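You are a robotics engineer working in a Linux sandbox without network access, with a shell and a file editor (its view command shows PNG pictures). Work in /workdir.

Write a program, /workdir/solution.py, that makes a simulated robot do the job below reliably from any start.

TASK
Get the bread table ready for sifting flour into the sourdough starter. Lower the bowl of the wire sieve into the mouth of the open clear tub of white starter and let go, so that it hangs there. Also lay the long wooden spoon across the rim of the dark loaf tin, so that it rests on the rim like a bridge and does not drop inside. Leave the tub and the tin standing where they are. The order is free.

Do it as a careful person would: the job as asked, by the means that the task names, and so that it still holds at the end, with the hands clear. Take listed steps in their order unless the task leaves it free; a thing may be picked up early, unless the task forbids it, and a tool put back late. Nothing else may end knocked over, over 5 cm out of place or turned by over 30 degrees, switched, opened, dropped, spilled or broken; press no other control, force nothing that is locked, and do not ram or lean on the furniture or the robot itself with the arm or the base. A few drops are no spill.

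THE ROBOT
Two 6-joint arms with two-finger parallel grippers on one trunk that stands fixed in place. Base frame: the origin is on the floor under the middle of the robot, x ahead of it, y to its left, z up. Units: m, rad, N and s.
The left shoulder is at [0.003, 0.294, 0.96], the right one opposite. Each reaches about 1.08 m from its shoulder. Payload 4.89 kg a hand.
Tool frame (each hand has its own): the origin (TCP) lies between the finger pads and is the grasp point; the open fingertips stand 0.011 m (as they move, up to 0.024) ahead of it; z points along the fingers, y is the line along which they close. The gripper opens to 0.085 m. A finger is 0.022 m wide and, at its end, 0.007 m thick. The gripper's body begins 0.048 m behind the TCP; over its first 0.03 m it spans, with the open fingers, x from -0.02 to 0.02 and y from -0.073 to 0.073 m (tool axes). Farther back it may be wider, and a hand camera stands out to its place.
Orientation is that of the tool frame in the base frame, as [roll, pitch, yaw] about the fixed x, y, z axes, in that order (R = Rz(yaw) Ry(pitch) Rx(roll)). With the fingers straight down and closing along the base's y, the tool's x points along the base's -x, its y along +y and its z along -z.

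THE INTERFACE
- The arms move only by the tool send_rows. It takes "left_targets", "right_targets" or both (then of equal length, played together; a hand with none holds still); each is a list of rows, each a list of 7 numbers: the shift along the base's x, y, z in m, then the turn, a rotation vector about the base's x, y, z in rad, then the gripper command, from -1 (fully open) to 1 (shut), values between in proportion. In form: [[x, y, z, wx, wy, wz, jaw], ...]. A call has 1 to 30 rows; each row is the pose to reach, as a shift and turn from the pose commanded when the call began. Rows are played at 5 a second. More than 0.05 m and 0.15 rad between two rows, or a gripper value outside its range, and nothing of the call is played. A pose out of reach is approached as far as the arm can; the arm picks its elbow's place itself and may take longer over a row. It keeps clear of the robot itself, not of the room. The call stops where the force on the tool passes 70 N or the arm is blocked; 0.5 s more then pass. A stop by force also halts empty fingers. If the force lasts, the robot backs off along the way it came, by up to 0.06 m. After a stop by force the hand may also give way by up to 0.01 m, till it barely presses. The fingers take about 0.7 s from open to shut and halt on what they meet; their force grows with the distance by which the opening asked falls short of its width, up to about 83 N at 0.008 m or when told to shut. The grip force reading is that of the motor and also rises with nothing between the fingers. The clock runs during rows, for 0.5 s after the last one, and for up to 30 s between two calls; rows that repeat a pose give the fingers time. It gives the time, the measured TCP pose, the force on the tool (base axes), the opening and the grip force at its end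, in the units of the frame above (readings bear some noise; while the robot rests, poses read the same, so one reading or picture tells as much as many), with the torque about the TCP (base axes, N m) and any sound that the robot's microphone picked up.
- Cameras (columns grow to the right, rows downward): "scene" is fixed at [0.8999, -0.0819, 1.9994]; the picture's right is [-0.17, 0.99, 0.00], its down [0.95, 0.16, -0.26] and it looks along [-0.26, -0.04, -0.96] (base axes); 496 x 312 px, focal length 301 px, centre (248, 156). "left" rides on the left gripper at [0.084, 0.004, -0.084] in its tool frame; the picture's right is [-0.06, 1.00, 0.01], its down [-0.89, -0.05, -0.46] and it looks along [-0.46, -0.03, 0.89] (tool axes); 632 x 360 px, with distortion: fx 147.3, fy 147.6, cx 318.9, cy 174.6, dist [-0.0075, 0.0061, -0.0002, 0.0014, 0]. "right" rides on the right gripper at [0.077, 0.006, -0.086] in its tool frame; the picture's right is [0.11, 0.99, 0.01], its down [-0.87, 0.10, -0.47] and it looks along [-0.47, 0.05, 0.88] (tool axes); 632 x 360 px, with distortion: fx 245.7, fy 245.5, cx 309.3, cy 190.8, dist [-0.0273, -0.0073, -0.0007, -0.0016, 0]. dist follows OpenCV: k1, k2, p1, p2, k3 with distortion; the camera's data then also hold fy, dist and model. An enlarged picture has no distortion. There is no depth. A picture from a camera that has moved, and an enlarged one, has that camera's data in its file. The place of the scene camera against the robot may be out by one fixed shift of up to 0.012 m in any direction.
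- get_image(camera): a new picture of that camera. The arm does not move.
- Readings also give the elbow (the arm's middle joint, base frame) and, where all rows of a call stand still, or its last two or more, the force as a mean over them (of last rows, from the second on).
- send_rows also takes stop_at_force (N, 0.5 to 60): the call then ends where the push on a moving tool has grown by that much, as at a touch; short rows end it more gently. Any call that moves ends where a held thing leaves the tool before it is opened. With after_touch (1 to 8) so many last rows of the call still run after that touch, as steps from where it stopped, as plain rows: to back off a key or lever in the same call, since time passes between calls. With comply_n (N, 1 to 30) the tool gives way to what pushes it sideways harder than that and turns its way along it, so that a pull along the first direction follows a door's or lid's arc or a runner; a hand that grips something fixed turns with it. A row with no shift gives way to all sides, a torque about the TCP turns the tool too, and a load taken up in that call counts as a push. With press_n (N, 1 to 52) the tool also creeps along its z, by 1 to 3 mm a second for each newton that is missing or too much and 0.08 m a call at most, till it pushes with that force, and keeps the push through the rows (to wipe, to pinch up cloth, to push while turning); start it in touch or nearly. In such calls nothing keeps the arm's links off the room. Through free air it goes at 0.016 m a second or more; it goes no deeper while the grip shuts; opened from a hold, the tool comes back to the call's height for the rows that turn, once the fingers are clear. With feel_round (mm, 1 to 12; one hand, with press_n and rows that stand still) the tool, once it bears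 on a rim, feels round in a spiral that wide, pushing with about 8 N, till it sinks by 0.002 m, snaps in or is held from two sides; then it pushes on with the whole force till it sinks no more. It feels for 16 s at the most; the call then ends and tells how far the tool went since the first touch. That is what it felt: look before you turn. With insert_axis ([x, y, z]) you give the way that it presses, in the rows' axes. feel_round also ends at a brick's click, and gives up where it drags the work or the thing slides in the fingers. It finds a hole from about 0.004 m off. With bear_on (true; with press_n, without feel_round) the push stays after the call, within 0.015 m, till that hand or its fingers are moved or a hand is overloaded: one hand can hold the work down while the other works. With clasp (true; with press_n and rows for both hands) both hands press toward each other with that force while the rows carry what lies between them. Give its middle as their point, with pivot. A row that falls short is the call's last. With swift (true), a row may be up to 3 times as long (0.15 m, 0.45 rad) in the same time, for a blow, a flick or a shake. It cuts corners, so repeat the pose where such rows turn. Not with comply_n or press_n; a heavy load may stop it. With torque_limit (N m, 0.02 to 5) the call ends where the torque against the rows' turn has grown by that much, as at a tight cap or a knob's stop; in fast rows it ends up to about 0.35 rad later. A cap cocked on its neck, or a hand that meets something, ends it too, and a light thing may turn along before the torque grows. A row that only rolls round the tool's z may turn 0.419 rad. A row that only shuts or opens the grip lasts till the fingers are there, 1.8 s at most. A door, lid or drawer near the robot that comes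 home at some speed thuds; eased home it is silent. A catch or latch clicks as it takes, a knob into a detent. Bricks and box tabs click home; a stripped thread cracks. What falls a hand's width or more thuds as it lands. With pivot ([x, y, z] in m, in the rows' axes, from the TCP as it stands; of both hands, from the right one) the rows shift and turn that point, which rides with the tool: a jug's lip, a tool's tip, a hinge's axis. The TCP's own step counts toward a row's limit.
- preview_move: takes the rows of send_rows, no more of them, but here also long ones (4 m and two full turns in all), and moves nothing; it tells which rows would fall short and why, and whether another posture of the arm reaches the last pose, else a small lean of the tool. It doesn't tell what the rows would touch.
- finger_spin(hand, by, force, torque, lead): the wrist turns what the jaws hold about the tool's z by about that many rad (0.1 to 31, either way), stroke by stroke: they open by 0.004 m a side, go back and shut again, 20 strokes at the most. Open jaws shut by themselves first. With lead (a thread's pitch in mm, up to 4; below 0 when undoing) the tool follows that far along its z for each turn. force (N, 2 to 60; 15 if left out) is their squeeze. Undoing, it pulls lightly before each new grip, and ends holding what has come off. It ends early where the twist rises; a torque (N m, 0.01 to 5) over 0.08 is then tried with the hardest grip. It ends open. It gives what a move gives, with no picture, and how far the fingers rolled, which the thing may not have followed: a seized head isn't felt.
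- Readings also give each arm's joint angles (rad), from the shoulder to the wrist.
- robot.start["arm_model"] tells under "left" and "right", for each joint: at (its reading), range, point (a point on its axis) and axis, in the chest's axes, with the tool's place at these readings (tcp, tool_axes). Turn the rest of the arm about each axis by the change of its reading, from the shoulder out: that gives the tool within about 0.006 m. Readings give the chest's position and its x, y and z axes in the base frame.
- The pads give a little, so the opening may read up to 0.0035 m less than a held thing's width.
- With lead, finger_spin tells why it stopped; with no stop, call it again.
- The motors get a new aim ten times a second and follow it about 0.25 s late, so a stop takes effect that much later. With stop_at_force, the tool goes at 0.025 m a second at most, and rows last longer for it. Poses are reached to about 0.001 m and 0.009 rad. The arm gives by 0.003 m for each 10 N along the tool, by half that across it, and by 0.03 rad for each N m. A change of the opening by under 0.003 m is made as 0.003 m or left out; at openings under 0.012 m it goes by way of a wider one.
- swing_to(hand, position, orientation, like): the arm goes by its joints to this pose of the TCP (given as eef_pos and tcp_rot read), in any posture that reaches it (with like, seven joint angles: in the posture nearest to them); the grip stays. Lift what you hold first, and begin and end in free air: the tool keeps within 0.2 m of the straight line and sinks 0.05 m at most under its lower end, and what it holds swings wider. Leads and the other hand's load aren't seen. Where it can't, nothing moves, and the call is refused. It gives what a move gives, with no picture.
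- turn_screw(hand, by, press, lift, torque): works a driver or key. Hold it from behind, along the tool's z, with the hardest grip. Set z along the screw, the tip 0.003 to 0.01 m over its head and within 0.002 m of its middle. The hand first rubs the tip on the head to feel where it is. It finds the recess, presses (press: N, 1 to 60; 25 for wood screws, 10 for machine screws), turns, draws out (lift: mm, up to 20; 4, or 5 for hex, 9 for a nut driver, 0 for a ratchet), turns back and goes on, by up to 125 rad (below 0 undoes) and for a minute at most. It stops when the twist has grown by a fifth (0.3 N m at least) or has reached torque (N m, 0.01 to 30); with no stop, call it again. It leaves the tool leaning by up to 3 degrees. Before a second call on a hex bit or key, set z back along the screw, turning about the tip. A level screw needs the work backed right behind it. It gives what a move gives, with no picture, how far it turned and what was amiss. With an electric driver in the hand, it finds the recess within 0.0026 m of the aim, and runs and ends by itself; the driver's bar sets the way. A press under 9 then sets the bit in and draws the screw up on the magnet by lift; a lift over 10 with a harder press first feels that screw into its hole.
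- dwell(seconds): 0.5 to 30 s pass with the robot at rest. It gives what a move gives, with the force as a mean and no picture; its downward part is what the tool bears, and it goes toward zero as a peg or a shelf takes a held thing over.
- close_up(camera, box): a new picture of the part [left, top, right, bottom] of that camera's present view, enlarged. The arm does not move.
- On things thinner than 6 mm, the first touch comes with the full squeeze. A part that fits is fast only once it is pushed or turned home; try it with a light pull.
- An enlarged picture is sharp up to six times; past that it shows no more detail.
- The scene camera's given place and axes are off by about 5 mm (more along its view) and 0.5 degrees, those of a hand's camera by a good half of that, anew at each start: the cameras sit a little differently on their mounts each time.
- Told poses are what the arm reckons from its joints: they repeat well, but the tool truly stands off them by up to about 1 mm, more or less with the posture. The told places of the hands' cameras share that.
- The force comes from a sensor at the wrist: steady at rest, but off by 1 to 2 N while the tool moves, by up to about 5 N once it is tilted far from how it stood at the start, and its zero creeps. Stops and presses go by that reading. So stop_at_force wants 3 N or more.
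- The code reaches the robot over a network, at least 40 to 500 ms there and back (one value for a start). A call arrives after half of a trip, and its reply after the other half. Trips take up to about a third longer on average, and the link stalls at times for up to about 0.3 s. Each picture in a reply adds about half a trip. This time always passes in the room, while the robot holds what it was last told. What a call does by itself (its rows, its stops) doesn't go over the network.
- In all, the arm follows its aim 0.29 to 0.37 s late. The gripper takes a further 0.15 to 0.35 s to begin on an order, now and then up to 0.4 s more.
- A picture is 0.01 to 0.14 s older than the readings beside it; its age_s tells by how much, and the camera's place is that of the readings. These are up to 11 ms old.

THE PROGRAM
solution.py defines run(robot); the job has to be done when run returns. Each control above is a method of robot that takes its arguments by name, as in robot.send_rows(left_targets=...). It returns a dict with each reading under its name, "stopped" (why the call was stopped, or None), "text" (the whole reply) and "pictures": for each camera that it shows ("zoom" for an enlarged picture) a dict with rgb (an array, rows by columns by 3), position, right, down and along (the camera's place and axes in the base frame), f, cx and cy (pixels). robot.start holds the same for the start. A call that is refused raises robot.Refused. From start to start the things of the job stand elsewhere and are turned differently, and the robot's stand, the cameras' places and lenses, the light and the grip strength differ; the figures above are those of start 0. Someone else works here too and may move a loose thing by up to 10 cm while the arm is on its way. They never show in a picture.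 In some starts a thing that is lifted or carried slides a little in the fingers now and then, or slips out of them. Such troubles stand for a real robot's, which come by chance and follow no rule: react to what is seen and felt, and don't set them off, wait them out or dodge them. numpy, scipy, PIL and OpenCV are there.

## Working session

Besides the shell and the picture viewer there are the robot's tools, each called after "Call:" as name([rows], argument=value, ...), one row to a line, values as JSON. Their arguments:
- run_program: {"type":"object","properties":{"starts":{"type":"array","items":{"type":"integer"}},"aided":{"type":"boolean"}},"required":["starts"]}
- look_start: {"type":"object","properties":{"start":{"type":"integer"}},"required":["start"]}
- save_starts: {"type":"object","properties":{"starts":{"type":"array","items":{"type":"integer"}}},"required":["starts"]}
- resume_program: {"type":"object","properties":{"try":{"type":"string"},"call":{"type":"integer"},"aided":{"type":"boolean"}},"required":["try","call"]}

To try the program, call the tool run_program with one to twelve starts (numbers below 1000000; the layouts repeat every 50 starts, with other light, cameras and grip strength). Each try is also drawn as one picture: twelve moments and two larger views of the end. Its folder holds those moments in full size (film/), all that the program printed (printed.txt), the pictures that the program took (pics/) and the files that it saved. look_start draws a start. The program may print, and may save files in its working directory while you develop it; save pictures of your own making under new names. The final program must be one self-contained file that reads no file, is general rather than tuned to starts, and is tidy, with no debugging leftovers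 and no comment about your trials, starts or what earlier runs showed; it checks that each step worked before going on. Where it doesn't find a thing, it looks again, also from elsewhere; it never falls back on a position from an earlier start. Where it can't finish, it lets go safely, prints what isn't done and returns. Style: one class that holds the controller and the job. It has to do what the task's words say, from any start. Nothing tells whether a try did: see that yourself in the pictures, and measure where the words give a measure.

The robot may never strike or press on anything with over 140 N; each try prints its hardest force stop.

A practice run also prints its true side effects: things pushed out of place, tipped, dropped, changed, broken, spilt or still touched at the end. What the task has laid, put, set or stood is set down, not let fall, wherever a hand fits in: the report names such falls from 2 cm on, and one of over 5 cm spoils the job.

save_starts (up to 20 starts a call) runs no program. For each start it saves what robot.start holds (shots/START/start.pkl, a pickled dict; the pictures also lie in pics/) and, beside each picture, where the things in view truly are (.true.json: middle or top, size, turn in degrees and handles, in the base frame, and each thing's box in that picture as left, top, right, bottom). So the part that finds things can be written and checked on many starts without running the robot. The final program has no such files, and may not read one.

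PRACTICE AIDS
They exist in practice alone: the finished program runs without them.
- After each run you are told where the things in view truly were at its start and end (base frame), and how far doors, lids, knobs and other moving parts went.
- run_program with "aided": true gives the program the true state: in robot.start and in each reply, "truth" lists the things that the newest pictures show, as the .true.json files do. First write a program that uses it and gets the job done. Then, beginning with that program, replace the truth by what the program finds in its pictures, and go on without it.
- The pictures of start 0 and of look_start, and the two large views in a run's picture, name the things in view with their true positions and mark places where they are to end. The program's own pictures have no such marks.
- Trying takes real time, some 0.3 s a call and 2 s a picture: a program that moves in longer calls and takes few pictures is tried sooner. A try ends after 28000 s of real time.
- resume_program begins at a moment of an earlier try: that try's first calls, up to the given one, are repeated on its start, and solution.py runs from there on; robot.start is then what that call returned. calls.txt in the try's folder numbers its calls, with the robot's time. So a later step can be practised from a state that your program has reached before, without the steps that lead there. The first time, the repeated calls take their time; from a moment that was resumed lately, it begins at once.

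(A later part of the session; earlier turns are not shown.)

Call:
run_program(starts=[1005,1106,1207,1308,1409,1510,1611,1712,1813,1914,2015,2116], aided=false)

```text
start 1005: the program ran to its end; ended at 147 s after 89 calls; force stops 0; side effects: none; picture: runs/030_start1005/film.png
truly, at the start (base frame, m): sieve middle [0.497, 0.028, 0.946], turned -134.0 degrees; starter tub middle [0.618, -0.198, 1.0], turned -123.0 degrees; wooden spoon middle [0.517, 0.269, 0.905], turned 47.0 degrees; loaf tin middle [0.749, 0.048, 0.933], turned -134.0 degrees
truly, at the end (base frame, m): sieve middle [0.676, -0.234, 1.077], turned -34.0 degrees; starter tub middle [0.618, -0.198, 1.0], turned -123.0 degrees; wooden spoon middle [0.748, 0.048, 0.975], turned 136.0 degrees; loaf tin middle [0.749, 0.048, 0.933], turned -134.0 degrees
truly, parts that move: can opener crank turns from 0 (shut) to 360 (open) degrees: 0 at the start, 0 to 0 on the way, 0 at the end; can opener post slides from 0 (shut) to 210 (open) mm: -0 at the start, -0 to -0 on the way, -0 at the end
Done: the sieve hanging in the starter tub.
Done: the spoon lying across the loaf tin.

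start 1106: the program ran to its end; ended at 205 s after 111 calls; force stops 0; side effects: none; picture: runs/030_start1106/film.png
truly, at the start (base frame, m): sieve middle [0.637, 0.002, 0.854], turned 176.0 degrees; starter tub middle [0.5, -0.209, 0.902], turned -168.0 degrees; wooden spoon middle [0.744, 0.204, 0.818], turned 177.0 degrees; loaf tin middle [0.796, -0.161, 0.843], turned 176.0 degrees; can opener crank middle [0.373, -0.476, 0.939], turned to 0.0 degrees (shut 0.0, open 360.0)
truly, at the end (base frame, m): sieve middle [0.485, -0.149, 0.972], turned 102.0 degrees; starter tub middle [0.5, -0.209, 0.902], turned -168.0 degrees; wooden spoon middle [0.797, -0.163, 0.882], turned 85.0 degrees; loaf tin middle [0.796, -0.161, 0.843], turned 176.0 degrees; can opener crank middle [0.373, -0.476, 0.939], turned to 0.0 degrees (shut 0.0, open 360.0)
truly, parts that move: can opener crank turns from 0 (shut) to 360 (open) degrees: 0 at the start, 0 to 0 on the way, 0 at the end; can opener post slides from 0 (shut) to 189 (open) mm: -0 at the start, -0 to -0 on the way, -0 at the end
Done: the sieve hanging in the starter tub.
Done: the spoon lying across the loaf tin.

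start 1207: the program ran to its end; ended at 226 s after 116 calls; force stops 0; side effects: none; picture: runs/030_start1207/film.png
truly, at the start (base frame, m): sieve middle [0.48, -0.069, 0.948], turned -141.0 degrees; starter tub middle [0.578, -0.343, 1.002], turned 130.0 degrees; wooden spoon middle [0.402, 0.064, 0.907], turned 43.0 degrees; loaf tin middle [0.82, -0.046, 0.935], turned 41.0 degrees; lid middle [0.692, 0.2, 0.999], turned 20.0 degrees
truly, at the end (base frame, m): sieve middle [0.526, -0.388, 1.08], turned -141.0 degrees; starter tub middle [0.578, -0.343, 1.002], turned 130.0 degrees; wooden spoon middle [0.82, -0.043, 0.978], turned 130.0 degrees; loaf tin middle [0.82, -0.046, 0.935], turned 41.0 degrees
truly, parts that move: can opener crank turns from 0 (shut) to 360 (open) degrees: 0 at the start, 0 to 0 on the way, 0 at the end; can opener post slides from 0 (shut) to 211 (open) mm: -0 at the start, -0 to -0 on the way, -0 at the end
Done: the sieve hanging in the starter tub.
Done: the spoon lying across the loaf tin.

start 1308: the program ran to its end; ended at 141 s after 90 calls; force stops 0; side effects: none; picture: runs/030_start1308/film.png
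truly, at the start (base frame, m): sieve middle [0.552, -0.01, 0.968], turned -134.0 degrees; starter tub middle [0.615, -0.239, 1.022], turned -132.0 degrees; wooden spoon middle [0.485, 0.214, 0.927], turned 24.0 degrees; loaf tin middle [0.808, 0.007, 0.954], turned -134.0 degrees
truly, at the end (base frame, m): sieve middle [0.666, -0.286, 1.101], turned -42.0 degrees; starter tub middle [0.615, -0.239, 1.022], turned -132.0 degrees; wooden spoon middle [0.808, 0.011, 0.996], turned 136.0 degrees; loaf tin middle [0.808, 0.007, 0.954], turned -134.0 degrees
truly, parts that move: can opener crank turns from 0 (shut) to 360 (open) degrees: 0 at the start, 0 to 0 on the way, 0 at the end; can opener post slides from 0 (shut) to 213 (open) mm: -0 at the start, -0 to -0 on the way, -0 at the end
Done: the sieve hanging in the starter tub.
Done: the spoon lying across the loaf tin.

start 1409: the program ran to its end; ended at 154 s after 90 calls; force stops 0; side effects: none; picture: runs/030_start1409/film.png
truly, at the start (base frame, m): sieve middle [0.491, 0.088, 0.947], turned -129.0 degrees; starter tub middle [0.628, -0.129, 1.0], turned 120.0 degrees; wooden spoon middle [0.377, 0.189, 0.907], turned -131.0 degrees; loaf tin middle [0.74, 0.13, 0.935], turned -129.0 degrees
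truly, at the end (base frame, m): sieve middle [0.569, -0.164, 1.078], turned -151.0 degrees; starter tub middle [0.628, -0.129, 1.0], turned 120.0 degrees; wooden spoon middle [0.738, 0.131, 0.978], turned 141.0 degrees; loaf tin middle [0.74, 0.13, 0.935], turned -129.0 degrees
truly, parts that move: can opener post slides from 0 (shut) to 209 (open) mm: -0 at the start, -0 to -0 on the way, -0 at the end
Done: the sieve hanging in the starter tub.
Done: the spoon lying across the loaf tin.

start 1510: the program ran to its end; ended at 177 s after 114 calls; force stops 0; side effects: none; picture: runs/030_start1510/film.png
truly, at the start (base frame, m): sieve middle [0.537, 0.069, 0.923], turned -131.0 degrees; starter tub middle [0.708, -0.214, 0.975], turned 164.0 degrees; wooden spoon middle [0.418, 0.182, 0.884], turned -132.0 degrees; loaf tin middle [0.782, 0.099, 0.911], turned -131.0 degrees
truly, at the end (base frame, m): sieve middle [0.691, -0.278, 1.051], turned -106.0 degrees; starter tub middle [0.708, -0.214, 0.975], turned 164.0 degrees; wooden spoon middle [0.784, 0.099, 0.953], turned -41.0 degrees; loaf tin middle [0.782, 0.099, 0.911], turned -131.0 degrees
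truly, parts that move: can opener crank turns from 0 (shut) to 360 (open) degrees: 0 at the start, 0 to 0 on the way, 0 at the end; can opener post slides from 0 (shut) to 205 (open) mm: -0 at the start, -0 to -0 on the way, -0 at the end
Done: the sieve hanging in the starter tub.
Done: the spoon lying across the loaf tin.

start 1611: the program ran to its end; ended at 214 s after 93 calls; force stops 0; side effects: none; picture: runs/030_start1611/film.png
truly, at the start (base frame, m): sieve middle [0.586, -0.007, 0.963], turned -139.0 degrees; starter tub middle [0.658, -0.242, 1.017], turned 136.0 degrees; wooden spoon middle [0.462, 0.131, 0.922], turned 23.0 degrees; loaf tin middle [0.861, -0.044, 0.949], turned 46.0 degrees
truly, at the end (base frame, m): sieve middle [0.611, -0.292, 1.096], turned -133.0 degrees; starter tub middle [0.658, -0.242, 1.017], turned 136.0 degrees; wooden spoon middle [0.859, -0.044, 0.99], turned 135.0 degrees; loaf tin middle [0.861, -0.044, 0.949], turned 46.0 degrees
truly, parts that move: can opener crank turns from 0 (shut) to 360 (open) degrees: 0 at the start, 0 to 0 on the way, 0 at the end; can opener post slides from 0 (shut) to 213 (open) mm: -0 at the start, -0 to -0 on the way, -0 at the end
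Done: the sieve hanging in the starter tub.
Done: the spoon lying across the loaf tin.

start 1712: the program ran to its end; ended at 147 s after 89 calls; force stops 0; side effects: none; picture: runs/030_start1712/film.png
truly, at the start (base frame, m): sieve middle [0.591, 0.006, 0.85], turned -133.0 degrees; starter tub middle [0.677, -0.238, 0.898], turned 135.0 degrees; wooden spoon middle [0.481, 0.144, 0.813], turned 55.0 degrees; loaf tin middle [0.818, 0.026, 0.84], turned -133.0 degrees
truly, at the end (base frame, m): sieve middle [0.634, -0.282, 0.967], turned -136.0 degrees; starter tub middle [0.677, -0.238, 0.898], turned 135.0 degrees; wooden spoon middle [0.817, 0.026, 0.882], turned 137.0 degrees; loaf tin middle [0.818, 0.026, 0.84], turned -133.0 degrees
truly, parts that move: can opener crank turns from 0 (shut) to 360 (open) degrees: 0 at the start, 0 to 0 on the way, 0 at the end; can opener post slides from 0 (shut) to 189 (open) mm: -0 at the start, -0 to -0 on the way, -0 at the end
Done: the sieve hanging in the starter tub.
Done: the spoon lying across the loaf tin.

start 1813: the program ran to its end; ended at 179 s after 111 calls; force stops 0; side effects: none; picture: runs/030_start1813/film.png
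truly, at the start (base frame, m): sieve middle [0.61, -0.085, 0.847], turned -137.0 degrees; starter tub middle [0.697, -0.285, 0.894], turned 54.0 degrees; wooden spoon middle [0.416, 0.019, 0.812], turned 34.0 degrees; loaf tin middle [0.833, -0.081, 0.837], turned -137.0 degrees
truly, at the end (base frame, m): sieve middle [0.744, -0.322, 0.962], turned -36.0 degrees; starter tub middle [0.697, -0.285, 0.894], turned 54.0 degrees; wooden spoon middle [0.833, -0.08, 0.877], turned 132.0 degrees; loaf tin middle [0.833, -0.081, 0.837], turned -137.0 degrees
truly, parts that move: can opener crank turns from 0 (shut) to 360 (open) degrees: 0 at the start, 0 to 0 on the way, 0 at the end; can opener post slides from 0 (shut) to 185 (open) mm: -0 at the start, -0 to -0 on the way, -0 at the end
Done: the sieve hanging in the starter tub.
Done: the spoon lying across the loaf tin.

start 1914: the program ran to its end; ended at 181 s after 93 calls; force stops 0; side effects: none; picture: runs/030_start1914/film.png
truly, at the start (base frame, m): sieve middle [0.618, -0.114, 0.843], turned -140.0 degrees; starter tub middle [0.662, -0.362, 0.89], turned -48.0 degrees; wooden spoon middle [0.411, 0.031, 0.808], turned 36.0 degrees; loaf tin middle [0.839, -0.12, 0.834], turned -140.0 degrees
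truly, at the end (base frame, m): sieve middle [0.7, -0.407, 0.958], turned -49.0 degrees; starter tub middle [0.662, -0.362, 0.89], turned -48.0 degrees; wooden spoon middle [0.839, -0.118, 0.875], turned 130.0 degrees; loaf tin middle [0.839, -0.12, 0.834], turned -140.0 degrees
truly, parts that move: can opener crank turns from 0 (shut) to 360 (open) degrees: 0 at the start, 0 to 0 on the way, 0 at the end; can opener post slides from 0 (shut) to 184 (open) mm: -0 at the start, -0 to -0 on the way, -0 at the end
Done: the sieve hanging in the starter tub.
Done: the spoon lying across the loaf tin.

start 2015: the program ran to its end; ended at 144 s after 91 calls; force stops 0; side effects: none; picture: runs/030_start2015/film.png
truly, at the start (base frame, m): sieve middle [0.507, -0.044, 0.974], turned -141.0 degrees; starter tub middle [0.647, -0.348, 1.028], turned -34.0 degrees; wooden spoon middle [0.476, 0.153, 0.933], turned 27.0 degrees; loaf tin middle [0.764, -0.054, 0.959], turned -141.0 degrees
truly, at the end (base frame, m): sieve middle [0.608, -0.404, 1.107], turned -124.0 degrees; starter tub middle [0.647, -0.348, 1.028], turned -34.0 degrees; wooden spoon middle [0.764, -0.053, 1.001], turned 129.0 degrees; loaf tin middle [0.764, -0.054, 0.959], turned -141.0 degrees
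truly, parts that move: can opener crank turns from 0 (shut) to 360 (open) degrees: 0 at the start, 0 to 0 on the way, 0 at the end; can opener post slides from 0 (shut) to 213 (open) mm: -0 at the start, -0 to -0 on the way, -0 at the end
Done: the sieve hanging in the starter tub.
Done: the spoon lying across the loaf tin.

start 2116: the program ran to its end; ended at 163 s after 109 calls; force stops 0; side effects: none; picture: runs/030_start2116/film.png
truly, at the start (base frame, m): sieve middle [0.457, -0.028, 0.829], turned -144.0 degrees; starter tub middle [0.61, -0.337, 0.876], turned -143.0 degrees; wooden spoon middle [0.479, 0.151, 0.794], turned 37.0 degrees; loaf tin middle [0.768, -0.036, 0.82], turned 47.0 degrees
truly, at the end (base frame, m): sieve middle [0.561, -0.372, 0.944], turned -143.0 degrees; starter tub middle [0.61, -0.337, 0.876], turned -143.0 degrees; wooden spoon middle [0.768, -0.034, 0.86], turned 137.0 degrees; loaf tin middle [0.768, -0.037, 0.82], turned 47.0 degrees
truly, parts that move: can opener crank turns from 0 (shut) to 360 (open) degrees: 0 at the start, 0 to 0 on the way, 0 at the end; can opener post slides from 0 (shut) to 185 (open) mm: -0 at the start, -0 to -0 on the way, -0 at the end
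Done: the sieve hanging in the starter tub.
Done: the spoon lying across the loaf tin.
```

```bash
cd /workdir && md5sum solution.py dev/main.py && wc -l solution.py && ls runs | tail -15 && ls runs/030_start1005 2>/dev/null
```

```text
f0df10941a84e6010350041885c0609f  solution.py
f0df10941a84e6010350041885c0609f  dev/main.py
1013 solution.py
029_start95
029_start96
029_start98
030_start1005
030_start1106
030_start1207
030_start1308
030_start1409
030_start1510
030_start1611
030_start1712
030_start1813
030_start1914
030_start2015
030_start2116
calls.txt
film
film.png
pics
printed.txt
solution.py
```

```bash
cd /workdir && sed -n 1,520p solution.py
```

```text
"""Hangs the sieve in the starter tub and lays the wooden spoon across the loaf tin.

Things are found by their outlines: roughly by the scene camera, then closely from two places by
a hand camera. Each way is first tried on the arm's model, and things are set down by touch.
"""
from collections import Counter, namedtuple
from contextlib import suppress
from itertools import product
from operator import itemgetter

import cv2
import numpy as np
from scipy import fft, ndimage
from scipy.spatial.transform import Rotation

Pose = namedtuple("Pose", "p R size", defaults=[1.0])  # place, axes, factor on the nominal size
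View = namedtuple("View", "matrix eye f log free")  # pinhole picture; free marks usable pixels
Outline = namedtuple("Outline", "points normals half colour")  # one entry for each point
Match = namedtuple("Match", "pose share")  # share: how much of the visible outline was seen
Job = namedtuple("Job", "words thing holder hands sides grips opening widths belly seats")

UP = np.array([0.0, 0.0, 1.0])
WORK_MIDDLE, WORK_RADIUS = (0.62, 0.0), 0.5  # the area in front of the robot that is searched
CRUISE = (0.27, 0.21, 0.155)  # heights over the table at which a hand and its load may cross it
HOVER = 0.08  # height over a grasp from which the hand goes straight down
FULLY_OPEN, SHUT = 0.085, 0.002  # openings of the fingers
SEEN = 0.62  # share of an outline from which a thing counts as seen
ATTEMPTS = 6

# Balls (x, y, z, radius) in the tool frame that cover fingers, body, camera and wrist.
HAND_BALLS = np.array(
    [(0, side * y, z, radius) for side in (-1, 1)
     for y, z, radius in ((0.025, 0.012, 0.008), (0.032, -0.02, 0.015), (0.045, -0.06, 0.025))]
    + [(0, 0, -0.1, 0.045), (0.085, 0, -0.095, 0.035), (0, 0, -0.18, 0.06)])


# ---------------------------------------------------------------- geometry

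def unit(v):
    return v / np.linalg.norm(v, axis=-1, keepdims=True)


def turn(vector):
    return cv2.Rodrigues(np.asarray(vector, float))[0]


def turn_between(start, end):
    return Rotation.from_matrix(end @ start.T).as_rotvec()


def level(yaw):
    return turn(yaw * UP)


def yaw_of(pose):
    return np.arctan2(pose.R[1, 0], pose.R[0, 0])


def placed(pose, points):
    """Base-frame places of points that are given in a thing's own frame."""
    return pose.p + pose.size * np.asarray(points, float) @ pose.R.T


def shifted(pose, shift):
    return pose._replace(p=pose.p + shift)


def raised(pose, height):
    return shifted(pose, height * UP)


def compose(outer, inner):
    return Pose(outer.p + outer.R @ inner.p, outer.R @ inner.R, inner.size)


def inverse(pose):
    return Pose(-pose.R.T @ pose.p, pose.R.T)


def distance(a, b):
    return np.linalg.norm(a.p - b.p)


def angle_between(a, b):
    return np.linalg.norm(turn_between(a.R, b.R))


def unrolled(pose):
    """The pose, turned about its x axis until its y axis lies level."""
    return pose._replace(R=level(yaw_of(pose)) @ turn([0, -np.arcsin(pose.R[2, 0]), 0]))


def downward(yaw, lean=0.0):
    """Tool axes with the fingers down, leaning toward yaw; the camera is on the side away from it."""
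    return level(yaw) @ turn([0, np.pi - lean, 0])


def placed_balls(pose, balls):
    return np.c_[placed(pose, balls[:, :3]), balls[:, 3]]


def path(start, goal, pace=0.035, long_way=False):
    """Poses along a straight line; long_way takes the turn about the vertical the other way round."""
    _, _, z, w = Rotation.from_matrix(goal.R @ start.R.T).as_quat()
    spin = np.angle((w + 1j * z) ** 2)
    tilt = turn_between(start.R, level(-spin) @ goal.R)
    if long_way and abs(spin) > 0.1:
        spin -= np.copysign(2 * np.pi, spin)
    steps = 1 + int(max(distance(start, goal) / pace, (abs(spin) + np.linalg.norm(tilt)) / 0.13))
    return [Pose(start.p + t * (goal.p - start.p), level(t * spin) @ turn(t * tilt) @ start.R)
            for t in np.arange(1, steps + 1) / steps]


# ---------------------------------------------------------------- the things and the jobs

def oval(half_x, half_y, z=0.0, x=0.0, power=2.0, span=np.pi):
    """Anticlockwise superellipse; a high power makes it a rounded square."""
    angle = np.linspace(-span, span, 241)
    c, s = np.cos(angle), np.sin(angle)
    radius = (np.abs(c) ** power + np.abs(s) ** power) ** (-1 / power)
    return np.c_[x + half_x * radius * c, half_y * radius * s, np.full(len(c), z)]


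def oblong(half_x, half_y, corner, z=0.0, x=0.0):
    """Anticlockwise rectangle with round corners."""
    angle = np.radians(np.arange(5, 366, 10))
    arc = np.c_[np.cos(angle), np.sin(angle), 0 * angle]
    return [x, 0, z] + corner * arc + np.sign(arc) * [half_x - corner, half_y - corner, 0]


def mirrored(side):
    """A line on one side of the x axis, continued back along the other."""
    return np.array([(x, y, 0.0) for x, y in side] + [(x, -y, 0.0) for x, y in side[::-1]])


def outline(*strokes):
    """Samples strokes (line, half width, colour) evenly. A stroke without width is an edge."""
    columns = []
    for line, half, colour in strokes:
        run = np.r_[0, np.cumsum(np.linalg.norm(np.diff(line, axis=0), axis=1))]
        marks = np.linspace(0, run[-1], int(run[-1] / 0.005) + 1)
        knots = np.column_stack([np.interp(marks, run, axis) for axis in np.transpose(line)])
        normals = unit(np.cross(np.diff(knots, axis=0), UP))
        columns.append(((knots[1:] + knots[:-1]) / 2, normals, [half] * len(normals), [colour] * len(normals)))
    return Outline(*map(np.concatenate, zip(*columns)))


# Each turns log R, G and B into a tone in which that colour is light. Only shiny wire may be
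# lighter or darker than what lies behind it.
TONES = {
    "wire": lambda r, g, b: (r + g + b) / 3,
    "white": lambda r, g, b: 2 * r,
    "clear": lambda r, g, b: 2.6 * b - 1.6 * r,
    "beech": lambda r, g, b: -np.abs(2 * r - 1.3 * g - 0.7 * b - 1),
    "slate": lambda r, g, b: 1.7 * b - 1.2 * r - 0.6 * g,
}

# Origins: the middle of the sieve's ring, of the tub's and tin's rim, and of the spoon.
# x points to the sieve's handle, a tab of the tub, the spoon's head, and along the tin.
OUTLINES = {
    "sieve": outline(
        (oval(0.0905, 0.0905), 0.0022, "wire"),
        (mirrored([(0.095, 0.0185), (0.1235, 0.0092), (0.232, 0.0128), (0.2405, 0.009), (0.244, 0.003)]),
         0.0017, "wire"),
        (mirrored([(-0.094, 0.016), (-0.1085, 0.0135), (-0.1135, 0.007)]), 0.0017, "wire")),
    "tub": outline(
        (oval(0.079, 0.079, z=-0.11, power=6), 0, "white"),
        (oval(0.094, 0.094, power=6), 0, "clear"),
        (oblong(0.0075, 0.046, 0.001, z=-0.031, x=0.1), 0, "clear"),
        (oblong(0.0075, 0.046, 0.001, z=-0.031, x=-0.1), 0, "clear")),
    "spoon": outline(
        ([(-0.139, 0, 0), (-0.048, 0, 0)], 0.0063, "beech"),
        ([(-0.048, 0, 0), (0.003, 0, 0)], 0.0059, "beech"),
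        ([(0.003, 0, 0), (0.062, 0, 0)], 0.0054, "beech"),
        (oval(0.0415, 0.0243, x=0.108, z=0.004, span=2.85), 0, "beech"),
        (oval(-0.007, -0.0056, x=-0.14, span=1.7), 0, "beech")),
    "tin": outline((oblong(0.1235, 0.064, 0.016, z=-0.003), 0, "slate")),
}

# How each thing may lie, the usual way first: its origin's height over the table, its roll and pitch.
HEIGHTS = {"sieve": (0.082, 0.18, 0.01), "tub": (0.2,), "spoon": (0.007, 0.065), "tin": (0.069,)}
TILTS = {"sieve": ((0, 0), (0, 0.3), (0, -0.3), (0.3, 0), (-0.3, 0)), "tub": ((0, 0),),
         "spoon": ((0, 0), (0, 0.25), (0, -0.25)), "tin": ((0, 0),)}

# hands, sides: the choices of hand and of its yaw on the handle, the better one first.
# grips: where the handle may be taken, as (x, cost); far from the weight, a thing sags in the fingers.
# opening: of the fingers round the handle; widths: between which they stop on it.
# belly: how far the thing reaches below its origin.
# seats: where it may rest on the holder, as (shift along the holder's x, yaw, cost).
JOBS = (
    Job("the sieve hanging in the starter tub", "sieve", "tub", hands=("right", "left"), sides=(0, np.pi),
        grips=((0.118, 0), (0.14, 2), (0.175, 5), (0.205, 8)), opening=0.054, widths=(0.015, 0.036), belly=0.088,
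        seats=[(0, quarter * np.pi / 2, 0) for quarter in range(4)]),
    Job("the spoon lying across the loaf tin", "spoon", "tin", hands=("left", "right"), sides=(np.pi, 0),
        grips=((0.02, 0), (0.042, 0.5), (-0.01, 0.8), (-0.04, 1.5), (-0.1, 6)),
        opening=0.043, widths=(0.005, 0.018), belly=0.007,
        seats=[(shift, side * np.pi / 2 + skew, 60 * abs(shift) + 4 * abs(skew)) for shift, side, skew
               in product((0, -0.02, 0.02, -0.04, 0.04), (-1, 1), (0, -0.22, 0.22, -0.44, 0.44))]),
)


# ---------------------------------------------------------------- vision

def make_view(picture):
    rgb, f = picture["rgb"], picture["f"]
    lens = np.array([[f, 0, picture["cx"] - 0.5], [0, picture.get("fy", f), picture["cy"] - 0.5], [0, 0, 1]])
    free = np.ones(rgb.shape[:2], np.uint8)
    if picture.get("dist") is not None:
        rgb, free = (cv2.undistort(image, lens, np.asarray(picture["dist"], float)) for image in (rgb, free))
    axes, eye = np.array([picture[key] for key in ("right", "down", "along")]), np.array(picture["position"])
    free = cv2.erode(free, np.ones((5, 5), np.uint8), borderValue=0)
    return View(lens @ np.c_[axes, -axes @ eye], eye, f, np.log(rgb.astype(np.float32) + 15), free)


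def project(view, points):
    """Pixels and depths of base-frame points."""
    ray = points @ view.matrix[:, :3].T + view.matrix[:, 3]
    depth = np.maximum(ray[..., 2], 1e-3)
    return ray[..., :2] / depth[..., None], depth


def sample(image, pixels):
    return ndimage.map_coordinates(image, [pixels[..., 1], pixels[..., 0]], order=1, mode="nearest")


def flatten(view, image, corner, cell, count):
    """An image of the view, laid on a level grid indexed [x, y] that begins at corner."""
    grid = np.array([[0, cell, corner[0]], [cell, 0, corner[1]], [0, 0, corner[2]], [0, 0, 1]])
    return cv2.warpPerspective(image, view.matrix @ grid, (count, count), borderMode=cv2.BORDER_REPLICATE,
                               flags=cv2.WARP_INVERSE_MAP | cv2.INTER_LINEAR)


def blur(image, sigma):
    return cv2.GaussianBlur(image, (0, 0), sigma)


def tone(view, colour):
    return TONES[colour](*cv2.split(view.log))


def edge_field(views, colour, corner, cell, count):
    """Directions of the edges on a level grid, as complex numbers of size 0 to 1."""
    total, cover = np.zeros((count, count), np.complex64), np.zeros((count, count), np.float32)
    fine = cell / 3
    for view in views:
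        pixels = fine * view.f / abs(view.eye[2] - corner[2])
        flat = flatten(view, blur(tone(view, colour), max(0.5, pixels / 2)), corner, fine, 3 * count)
        gx, gy = np.gradient(flat, np.float32(fine))
        if colour == "wire":  # squared, so that opposite directions count alike
            real, imag = blur(gx * gx - gy * gy, 2.4), blur(2 * gx * gy, 2.4)
            strength = blur(gx * gx + gy * gy, 2.4) + 30 ** 2
        else:
            real, imag = blur(gx, 2.4), blur(gy, 2.4)
            strength = np.hypot(real, imag) + 12
        seen = flatten(view, view.free, corner, cell, count)
        total += seen * ((real + 1j * imag) / strength)[::3, ::3]
        cover += seen
    return total / np.maximum(cover, 1)


def search(views, shape, guess, radius, sizes, swing=np.pi, cell=0.003, keep=1):
    """Slides and turns the outline about the guess; gives the best distinct places."""
    extent = max(sizes) * np.linalg.norm(shape.points[:, :2], axis=1).max()
    count = fft.next_fast_len(int(2 * (radius + extent) / cell) + 4)
    corner = guess.p - [count // 2 * cell, count // 2 * cell, 0]
    heights = np.round((placed(guess, shape.points) - guess.p)[:, 2] / 0.012) * 0.012
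    layers = [((heights == z) & (shape.colour == colour),
               fft.fft2(edge_field(views, colour, corner + z * UP, cell, count)))
              for z, colour in sorted(set(zip(heights, shape.colour)))]
    wire = shape.colour == "wire"
    bar = (shape.half > 0) & ~wire
    trials = [Pose(np.zeros(3), level(yaw) @ guess.R, size) for size in sizes
              for yaw in np.linspace(-swing, swing, 2 * int(swing * extent / (3 * cell)) + 1)]
    best, which = np.full((count, count), -1.0), np.zeros((count, count), int)
    for index, trial in enumerate(trials):
        cells = np.round(placed(trial, shape.points)[:, :2] / cell).astype(int)
        normals = shape.normals @ trial.R.T
        inward = (-normals[:, 0] - 1j * normals[:, 1]) ** np.where(wire, 2, 1)
        across = np.round(normals[:, :2] * (bar * shape.half)[:, None] / cell).astype(int)
        spectrum = 0
        for chosen, field in layers:
            stamp = np.zeros((count, count), np.complex64)
            stamp[tuple((cells + across)[chosen].T)] = inward[chosen]
            stamp[tuple((cells - across)[chosen & bar].T)] = -inward[chosen & bar]
            spectrum = spectrum + field * np.conj(fft.fft2(stamp))
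        score = fft.ifft2(spectrum).real / (len(cells) + bar.sum())
        which[score > best] = index
        best = np.maximum(best, score)
    places = corner + cell * np.dstack([*np.indices(best.shape), np.zeros(best.shape)])
    best[np.linalg.norm(places - guess.p, axis=2) > radius] = -1
    found = []
    for _ in range(keep):
        peak = np.unravel_index(best.argmax(), best.shape)
        found.append(Match(trials[which[peak]]._replace(p=places[peak]), best[peak]))
        best[np.linalg.norm(places - places[peak], axis=2) < 0.05] = -1
    return found


def table_height(things, eye, views, levels):
    """Slides things along the rays from the eye that saw them, to the level on which the views see them too."""
    def agreement(z):
        total = 0.0
        for (name, pose), view in product(things.items(), views):
            scale = (eye[2] - z) / (eye[2] - pose.p[2] + HEIGHTS[name][0] * pose.size)
            guess = Pose(eye + scale * (pose.p - eye), pose.R, scale * pose.size)
            total += search([view], OUTLINES[name], guess, 0.012, [guess.size], swing=0, cell=0.004)[0].share
        return total

    return max(levels, key=agreement)


def image_normals(view, shape, pose):
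    """Pixels of the outline, its normals in the picture, and pixels per metre."""
    pixels, depth = project(view, placed(pose, shape.points))
    along = unit(project(view, placed(pose, shape.points + 1e-3 * np.cross(UP, shape.normals)))[0] - pixels + 1e-9)
    normals = along[:, ::-1] * [1, -1]
    outward = project(view, placed(pose, shape.points + 1e-3 * shape.normals))[0] - pixels
    return pixels, normals * np.sign((normals * outward).sum(1))[:, None], view.f / depth


def trace(view, images, shape, pose, window):
    """Seeks each point of the outline along its normal: offsets (m), strengths, visibility."""
    pixels, normals, scale = image_normals(view, shape, pose)
    step, wire = 0.0004, "wire" in images
    offsets = step * np.arange(-int((2.5 * window + 0.008) / step), int((2.5 * window + 0.008) / step) + 1)
    across = normals * scale[:, None]
    lines = pixels[:, None] + offsets[:, None] * across[:, None]
    strips = np.array([lines + t * (across[:, ::-1] * [1, -1])[:, None] for t in np.linspace(-0.002, 0.002, 5)])
    profile = np.zeros(lines.shape[:2])
    for colour, image in images.items():
        profile[shape.colour == colour] = sample(image, strips[:, shape.colour == colour]).mean(axis=0)
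    drop = -ndimage.gaussian_filter1d(profile, 1.2 if wire else 2.0, axis=1, order=1) / step
    half = np.round(shape.half * pose.size / step).astype(int)[:, None]
    outer, inner = (np.take_along_axis(drop, np.clip(np.arange(len(offsets)) + side, 0, len(offsets) - 1), 1)
                    for side in (half, -half))
    if wire:
        response = np.sqrt(np.abs(outer * inner)) / 50
    else:
        response = np.maximum(np.where(half > 0, np.minimum(outer, -inner), outer), 0) / 25
    response = response / (1 + response)
    peak = (response ** 2 * np.exp(-0.5 * (offsets / window) ** 2)).argmax(1)
    return offsets[peak], response[np.arange(len(peak)), peak], sample(view.free, pixels) > 0


def fit(views, shape, guess, freedom, windows=(0.008, 0.006, 0.004, 0.003, 0.002, 0.002), slack=0.001):
    """Draws the outline onto the edges in all views.

    freedom tells how far the pose may leave the guess: shifts along and turns about the thing's
    own axes, then its size. Each view may also be out of place by about slack.
    """
    def pose_at(x, index=None):
        offset = 0 if index is None else x[7 + 3 * index:10 + 3 * index]
        return Pose(guess.p + guess.R @ x[:3] + offset, guess.R @ turn(x[3:6]), guess.size * (1 + x[6]))

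    tones = [{colour: blur(tone(view, colour), max(0.5, 0.0004 * view.f / np.linalg.norm(view.eye - guess.p)))
              for colour in set(shape.colour)} for view in views]
    prior = 1 / np.maximum(np.r_[freedom, [slack] * 3 * len(views)], 1e-6) ** 2
    x = np.zeros(len(prior))
    for window in windows:
        rows, gaps, weights, visible = [], [], [], []
        for index, (view, images) in enumerate(zip(views, tones)):
            pixels, normals, scale = image_normals(view, shape, pose_at(x, index))
            gap, strength, seen = trace(view, images, shape, pose_at(x, index), window)
            moved = [project(view, placed(pose_at(x + dx, index), shape.points))[0] for dx in 1e-5 * np.eye(len(x))]
            rows.append((((np.array(moved) - pixels) * normals).sum(2) / scale / 1e-5).T)
            gaps.append(gap)
            weights.append(strength * seen)
            visible.append(seen)
        rows, gaps, weights, visible = map(np.concatenate, (rows, gaps, weights, visible))
        change = np.zeros(len(x))
        for spread in (window, window / 2, window / 3, window / 3):
            pull = weights ** 2 / (1 + ((gaps - rows @ change) / spread) ** 2) ** 2 / 0.002 ** 2
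            change = np.linalg.solve((rows.T * pull) @ rows + np.diag(prior), rows.T @ (pull * gaps) - prior * x)
        x += change
    hit = (np.abs(gaps - rows @ change) < 0.0012) & (weights > 0.4)
    return Match(pose_at(x), hit.sum() / max(visible.sum(), 12))


def triangulate(views, points):
    """Where the rays from each view through its point meet."""
    rays = [unit(point - view.eye) for view, point in zip(views, points)]
    planes = [np.eye(3) - np.outer(ray, ray) for ray in rays]
    return np.linalg.solve(sum(planes), sum(plane @ view.eye for plane, view in zip(planes, views)))


def rough_poses(views, shape, guess, radius):
    """The best places within the radius. Two views that agree also tell the thing's height and size."""
    if not radius:
        return [guess]
    if len(views) == 1:
        return [search(views, shape, guess, radius, [guess.size], swing=0.2)[0].pose]
    sizes = guess.size * np.linspace(0.84, 1.16, 9)
    matches = [search([view], shape, guess, radius, sizes, swing=0.25)[0] for view in views]
    first, eye = matches[0].pose, views[0].eye
    place = triangulate(views, [match.pose.p for match in matches])
    return [Pose(place, first.R, first.size * np.linalg.norm(place - eye) / np.linalg.norm(first.p - eye)),
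            max(matches, key=itemgetter(1)).pose]


def find(views, name, guess, radii, pinch=None):
    """Seeks a thing near the guess, and otherwise tilted or farther off while the match is poor.

    A held thing can only slide through and tip about the fingers, at pinch along its x axis.
    """
    origin = np.array([pinch or 0, 0, 0])
    shape = OUTLINES[name]._replace(points=OUTLINES[name].points - origin)
    guess = guess._replace(p=placed(guess, origin))
    leeway = 0.15 if len(TILTS[name]) > 1 else 0
    freedom = [0.02, 0.02, 0.02 if pinch is None else 0.001, leeway, leeway, 0.1, 0.05 if len(views) > 1 else 0]
    best = Match(guess, 0.0)
    tilts = TILTS[name] if len(views) > 1 or pinch is not None else TILTS[name][:1]
    for tilt, radius in product(tilts, radii):
        # From one place, the spoon's bare handle looks much the same when it is tipped.
        lead = 0.4 if name == "spoon" and len(views) == 1 and any(tilt) else 0.04
        for start in rough_poses(views, shape, guess._replace(R=guess.R @ turn([*tilt, 0])), radius):
            match = fit(views, shape, start, freedom)
            if match.share > best.share + lead and 0.78 < match.pose.size < 1.25:
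                best = match
        if best.share > 0.86:
            break
    pose = best.pose._replace(p=placed(best.pose, -origin))
    return Match(unrolled(pose) if name == "spoon" else pose, best.share)  # its handle is round


def paint(mask, view, points, value):
    """Fills the pixels that the convex hull of the points covers."""
    cv2.fillConvexPoly(mask, cv2.convexHull(project(view, points)[0].astype(np.int32)), value)


def hide_gripper(view, tool, width):
    """Marks the pixels that the hand's own fingers and body cover."""
    finger = [(0.012, width / 2 - 0.007, 0.024), (0.012, width / 2 + 0.013, 0.024),
              (0.02, width / 2 - 0.007, -0.06), (0.02, 0.08, -0.06), (0.02, width / 2 + 0.035, -0.02)]
    parts = [[(sx * x, side * y, z) for x, y, z in finger for sx in (-1, 1)] for side in (-1, 1)]
    parts.append([(x, y, z) for x in (-0.03, 0.03) for y in (-0.05, 0.05) for z in (-0.06, -0.075)])
    for part in parts:
        paint(view.free, view, placed(tool, part), 0)


def clutter_mask(view, things, table):
    """Pixels (0 to 1) where something unknown stands on the table; the flat red lid doesn't count."""
    r, g, b = cv2.split(blur(view.log, 1))
    hues = np.dstack([3 * (r - g), g - b, g / 2])
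    known, among, top = np.zeros((3, *r.shape), np.uint8)
    outlines = [placed(pose, OUTLINES[name].points) for name, pose in things.items()]
    paint(among, view, np.vstack(outlines), 1)
    for points in outlines:
        paint(known, view, np.r_[points, points * [1, 1, 0] + table * UP], 1)
    unlike = np.linalg.norm(hues - np.median(hues[among > known], axis=0), axis=2)
    patches = ndimage.label(ndimage.binary_erosion((unlike < 0.35) > known, iterations=3))[0]
    wood = patches == np.bincount(patches[patches > 0], minlength=1).argmax()
    cv2.fillConvexPoly(top, cv2.convexHull(cv2.findNonZero(wood.astype(np.uint8))), 1)
    red, crust = r + b - 2 * g > 0.35, r - b > 0.45
    lid = ndimage.binary_dilation(ndimage.binary_erosion(red, iterations=13), iterations=30, mask=red)
    harmless = ndimage.binary_dilation(known | lid, iterations=4)
    return blur((((top | crust) > harmless) & (unlike > 0.22)).astype(np.float32), 3)


# ---------------------------------------------------------------- the arms' model

def forward(arm, joints):
    """The tool's pose, and for each joint a point on its axis and that axis."""
    link, points, axes = Pose(arm["chest"], np.eye(3)), [], []
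    for point, axis, angle in zip(arm["point"], arm["axis"], joints - arm["at"]):
        points.append(link.p + link.R @ point)
        axes.append(link.R @ axis)
        bend = turn(angle * axis)
        link = compose(link, Pose(point - bend @ point, bend))
    return compose(link, Pose(arm["tcp"], arm["tool_axes"].T)), np.array(points), np.array(axes)


def solve(arm, joints, goal, spare):
    """Joint angles near the given ones that reach the goal, or None.

    Each joint has to keep spare (rad) from its limits, or as much as it had before.
    """
    low, high = arm["range"].T
    wanted = np.minimum(spare * np.array([1, 1, 0, 1, 1, 1, 0.4]), np.minimum(joints - low, high - joints))
    for _ in range(25):
        tool, points, axes = forward(arm, joints)
        error = np.r_[goal.p - tool.p, turn_between(tool.R, goal.R)]
        if np.abs(error).max() < 1e-3:
            return joints if np.all(np.minimum(joints - low, high - joints) >= wanted) else None
        jacobian = np.c_[np.cross(axes, tool.p - points), axes].T
        step = jacobian.T @ np.linalg.solve(jacobian @ jacobian.T + 1e-4 * np.eye(6), error)
        joints = joints + step * min(1, 0.4 / np.abs(step).max())
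        joints = np.r_[np.clip(joints, low, high)[:-1], np.angle(np.exp(1j * joints[-1]))]
    return None


def arm_balls(arm, joints):
    """Balls that cover the upper arm, the forearm and the wrist."""
    _, points, axes = forward(arm, joints)
    shoulder, elbow = points[1], points[3]
    beside_elbow = elbow + axes[1] * (axes[1] @ (shoulder - elbow))
    centres = np.r_[np.linspace(shoulder, beside_elbow, 7)[4:], np.linspace(elbow, points[4], 7), points[5:]]
    return np.c_[centres, np.full(len(centres), 0.06)]


def crossings(start, goal, lifts, shoulder):
    """Ways across, as (up, before the turn, after the turn, over); lifts raise start and goal.

    The direct ones come first. The others draw a stretched arm in and turn the hand nearer the shoulder.
    """
    def inward(point, by):
        return point + by * unit((shoulder - point) * [1, 1, 0])

    for direct, (first, last) in product((True, False), lifts):
        up, over = start.p + first * UP, goal.p + last * UP
        turns = ((up, over), (up, up), (over, over))
        if not direct:
            up, over = inward(up, min(first, 0.06)), inward(over, min(last, 0.06))
            middle = (up + over) / 2
            turns = [[inward(middle, np.linalg.norm((middle - shoulder)[:2]) - 0.55)] * 2]
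        for begin, end in turns:
            yield Pose(up, start.R), Pose(begin, start.R), Pose(end, goal.R), Pose(over, goal.R)


def clearance(balls, poles):
    """The least gap between the balls and upright poles that end at the given points."""
```

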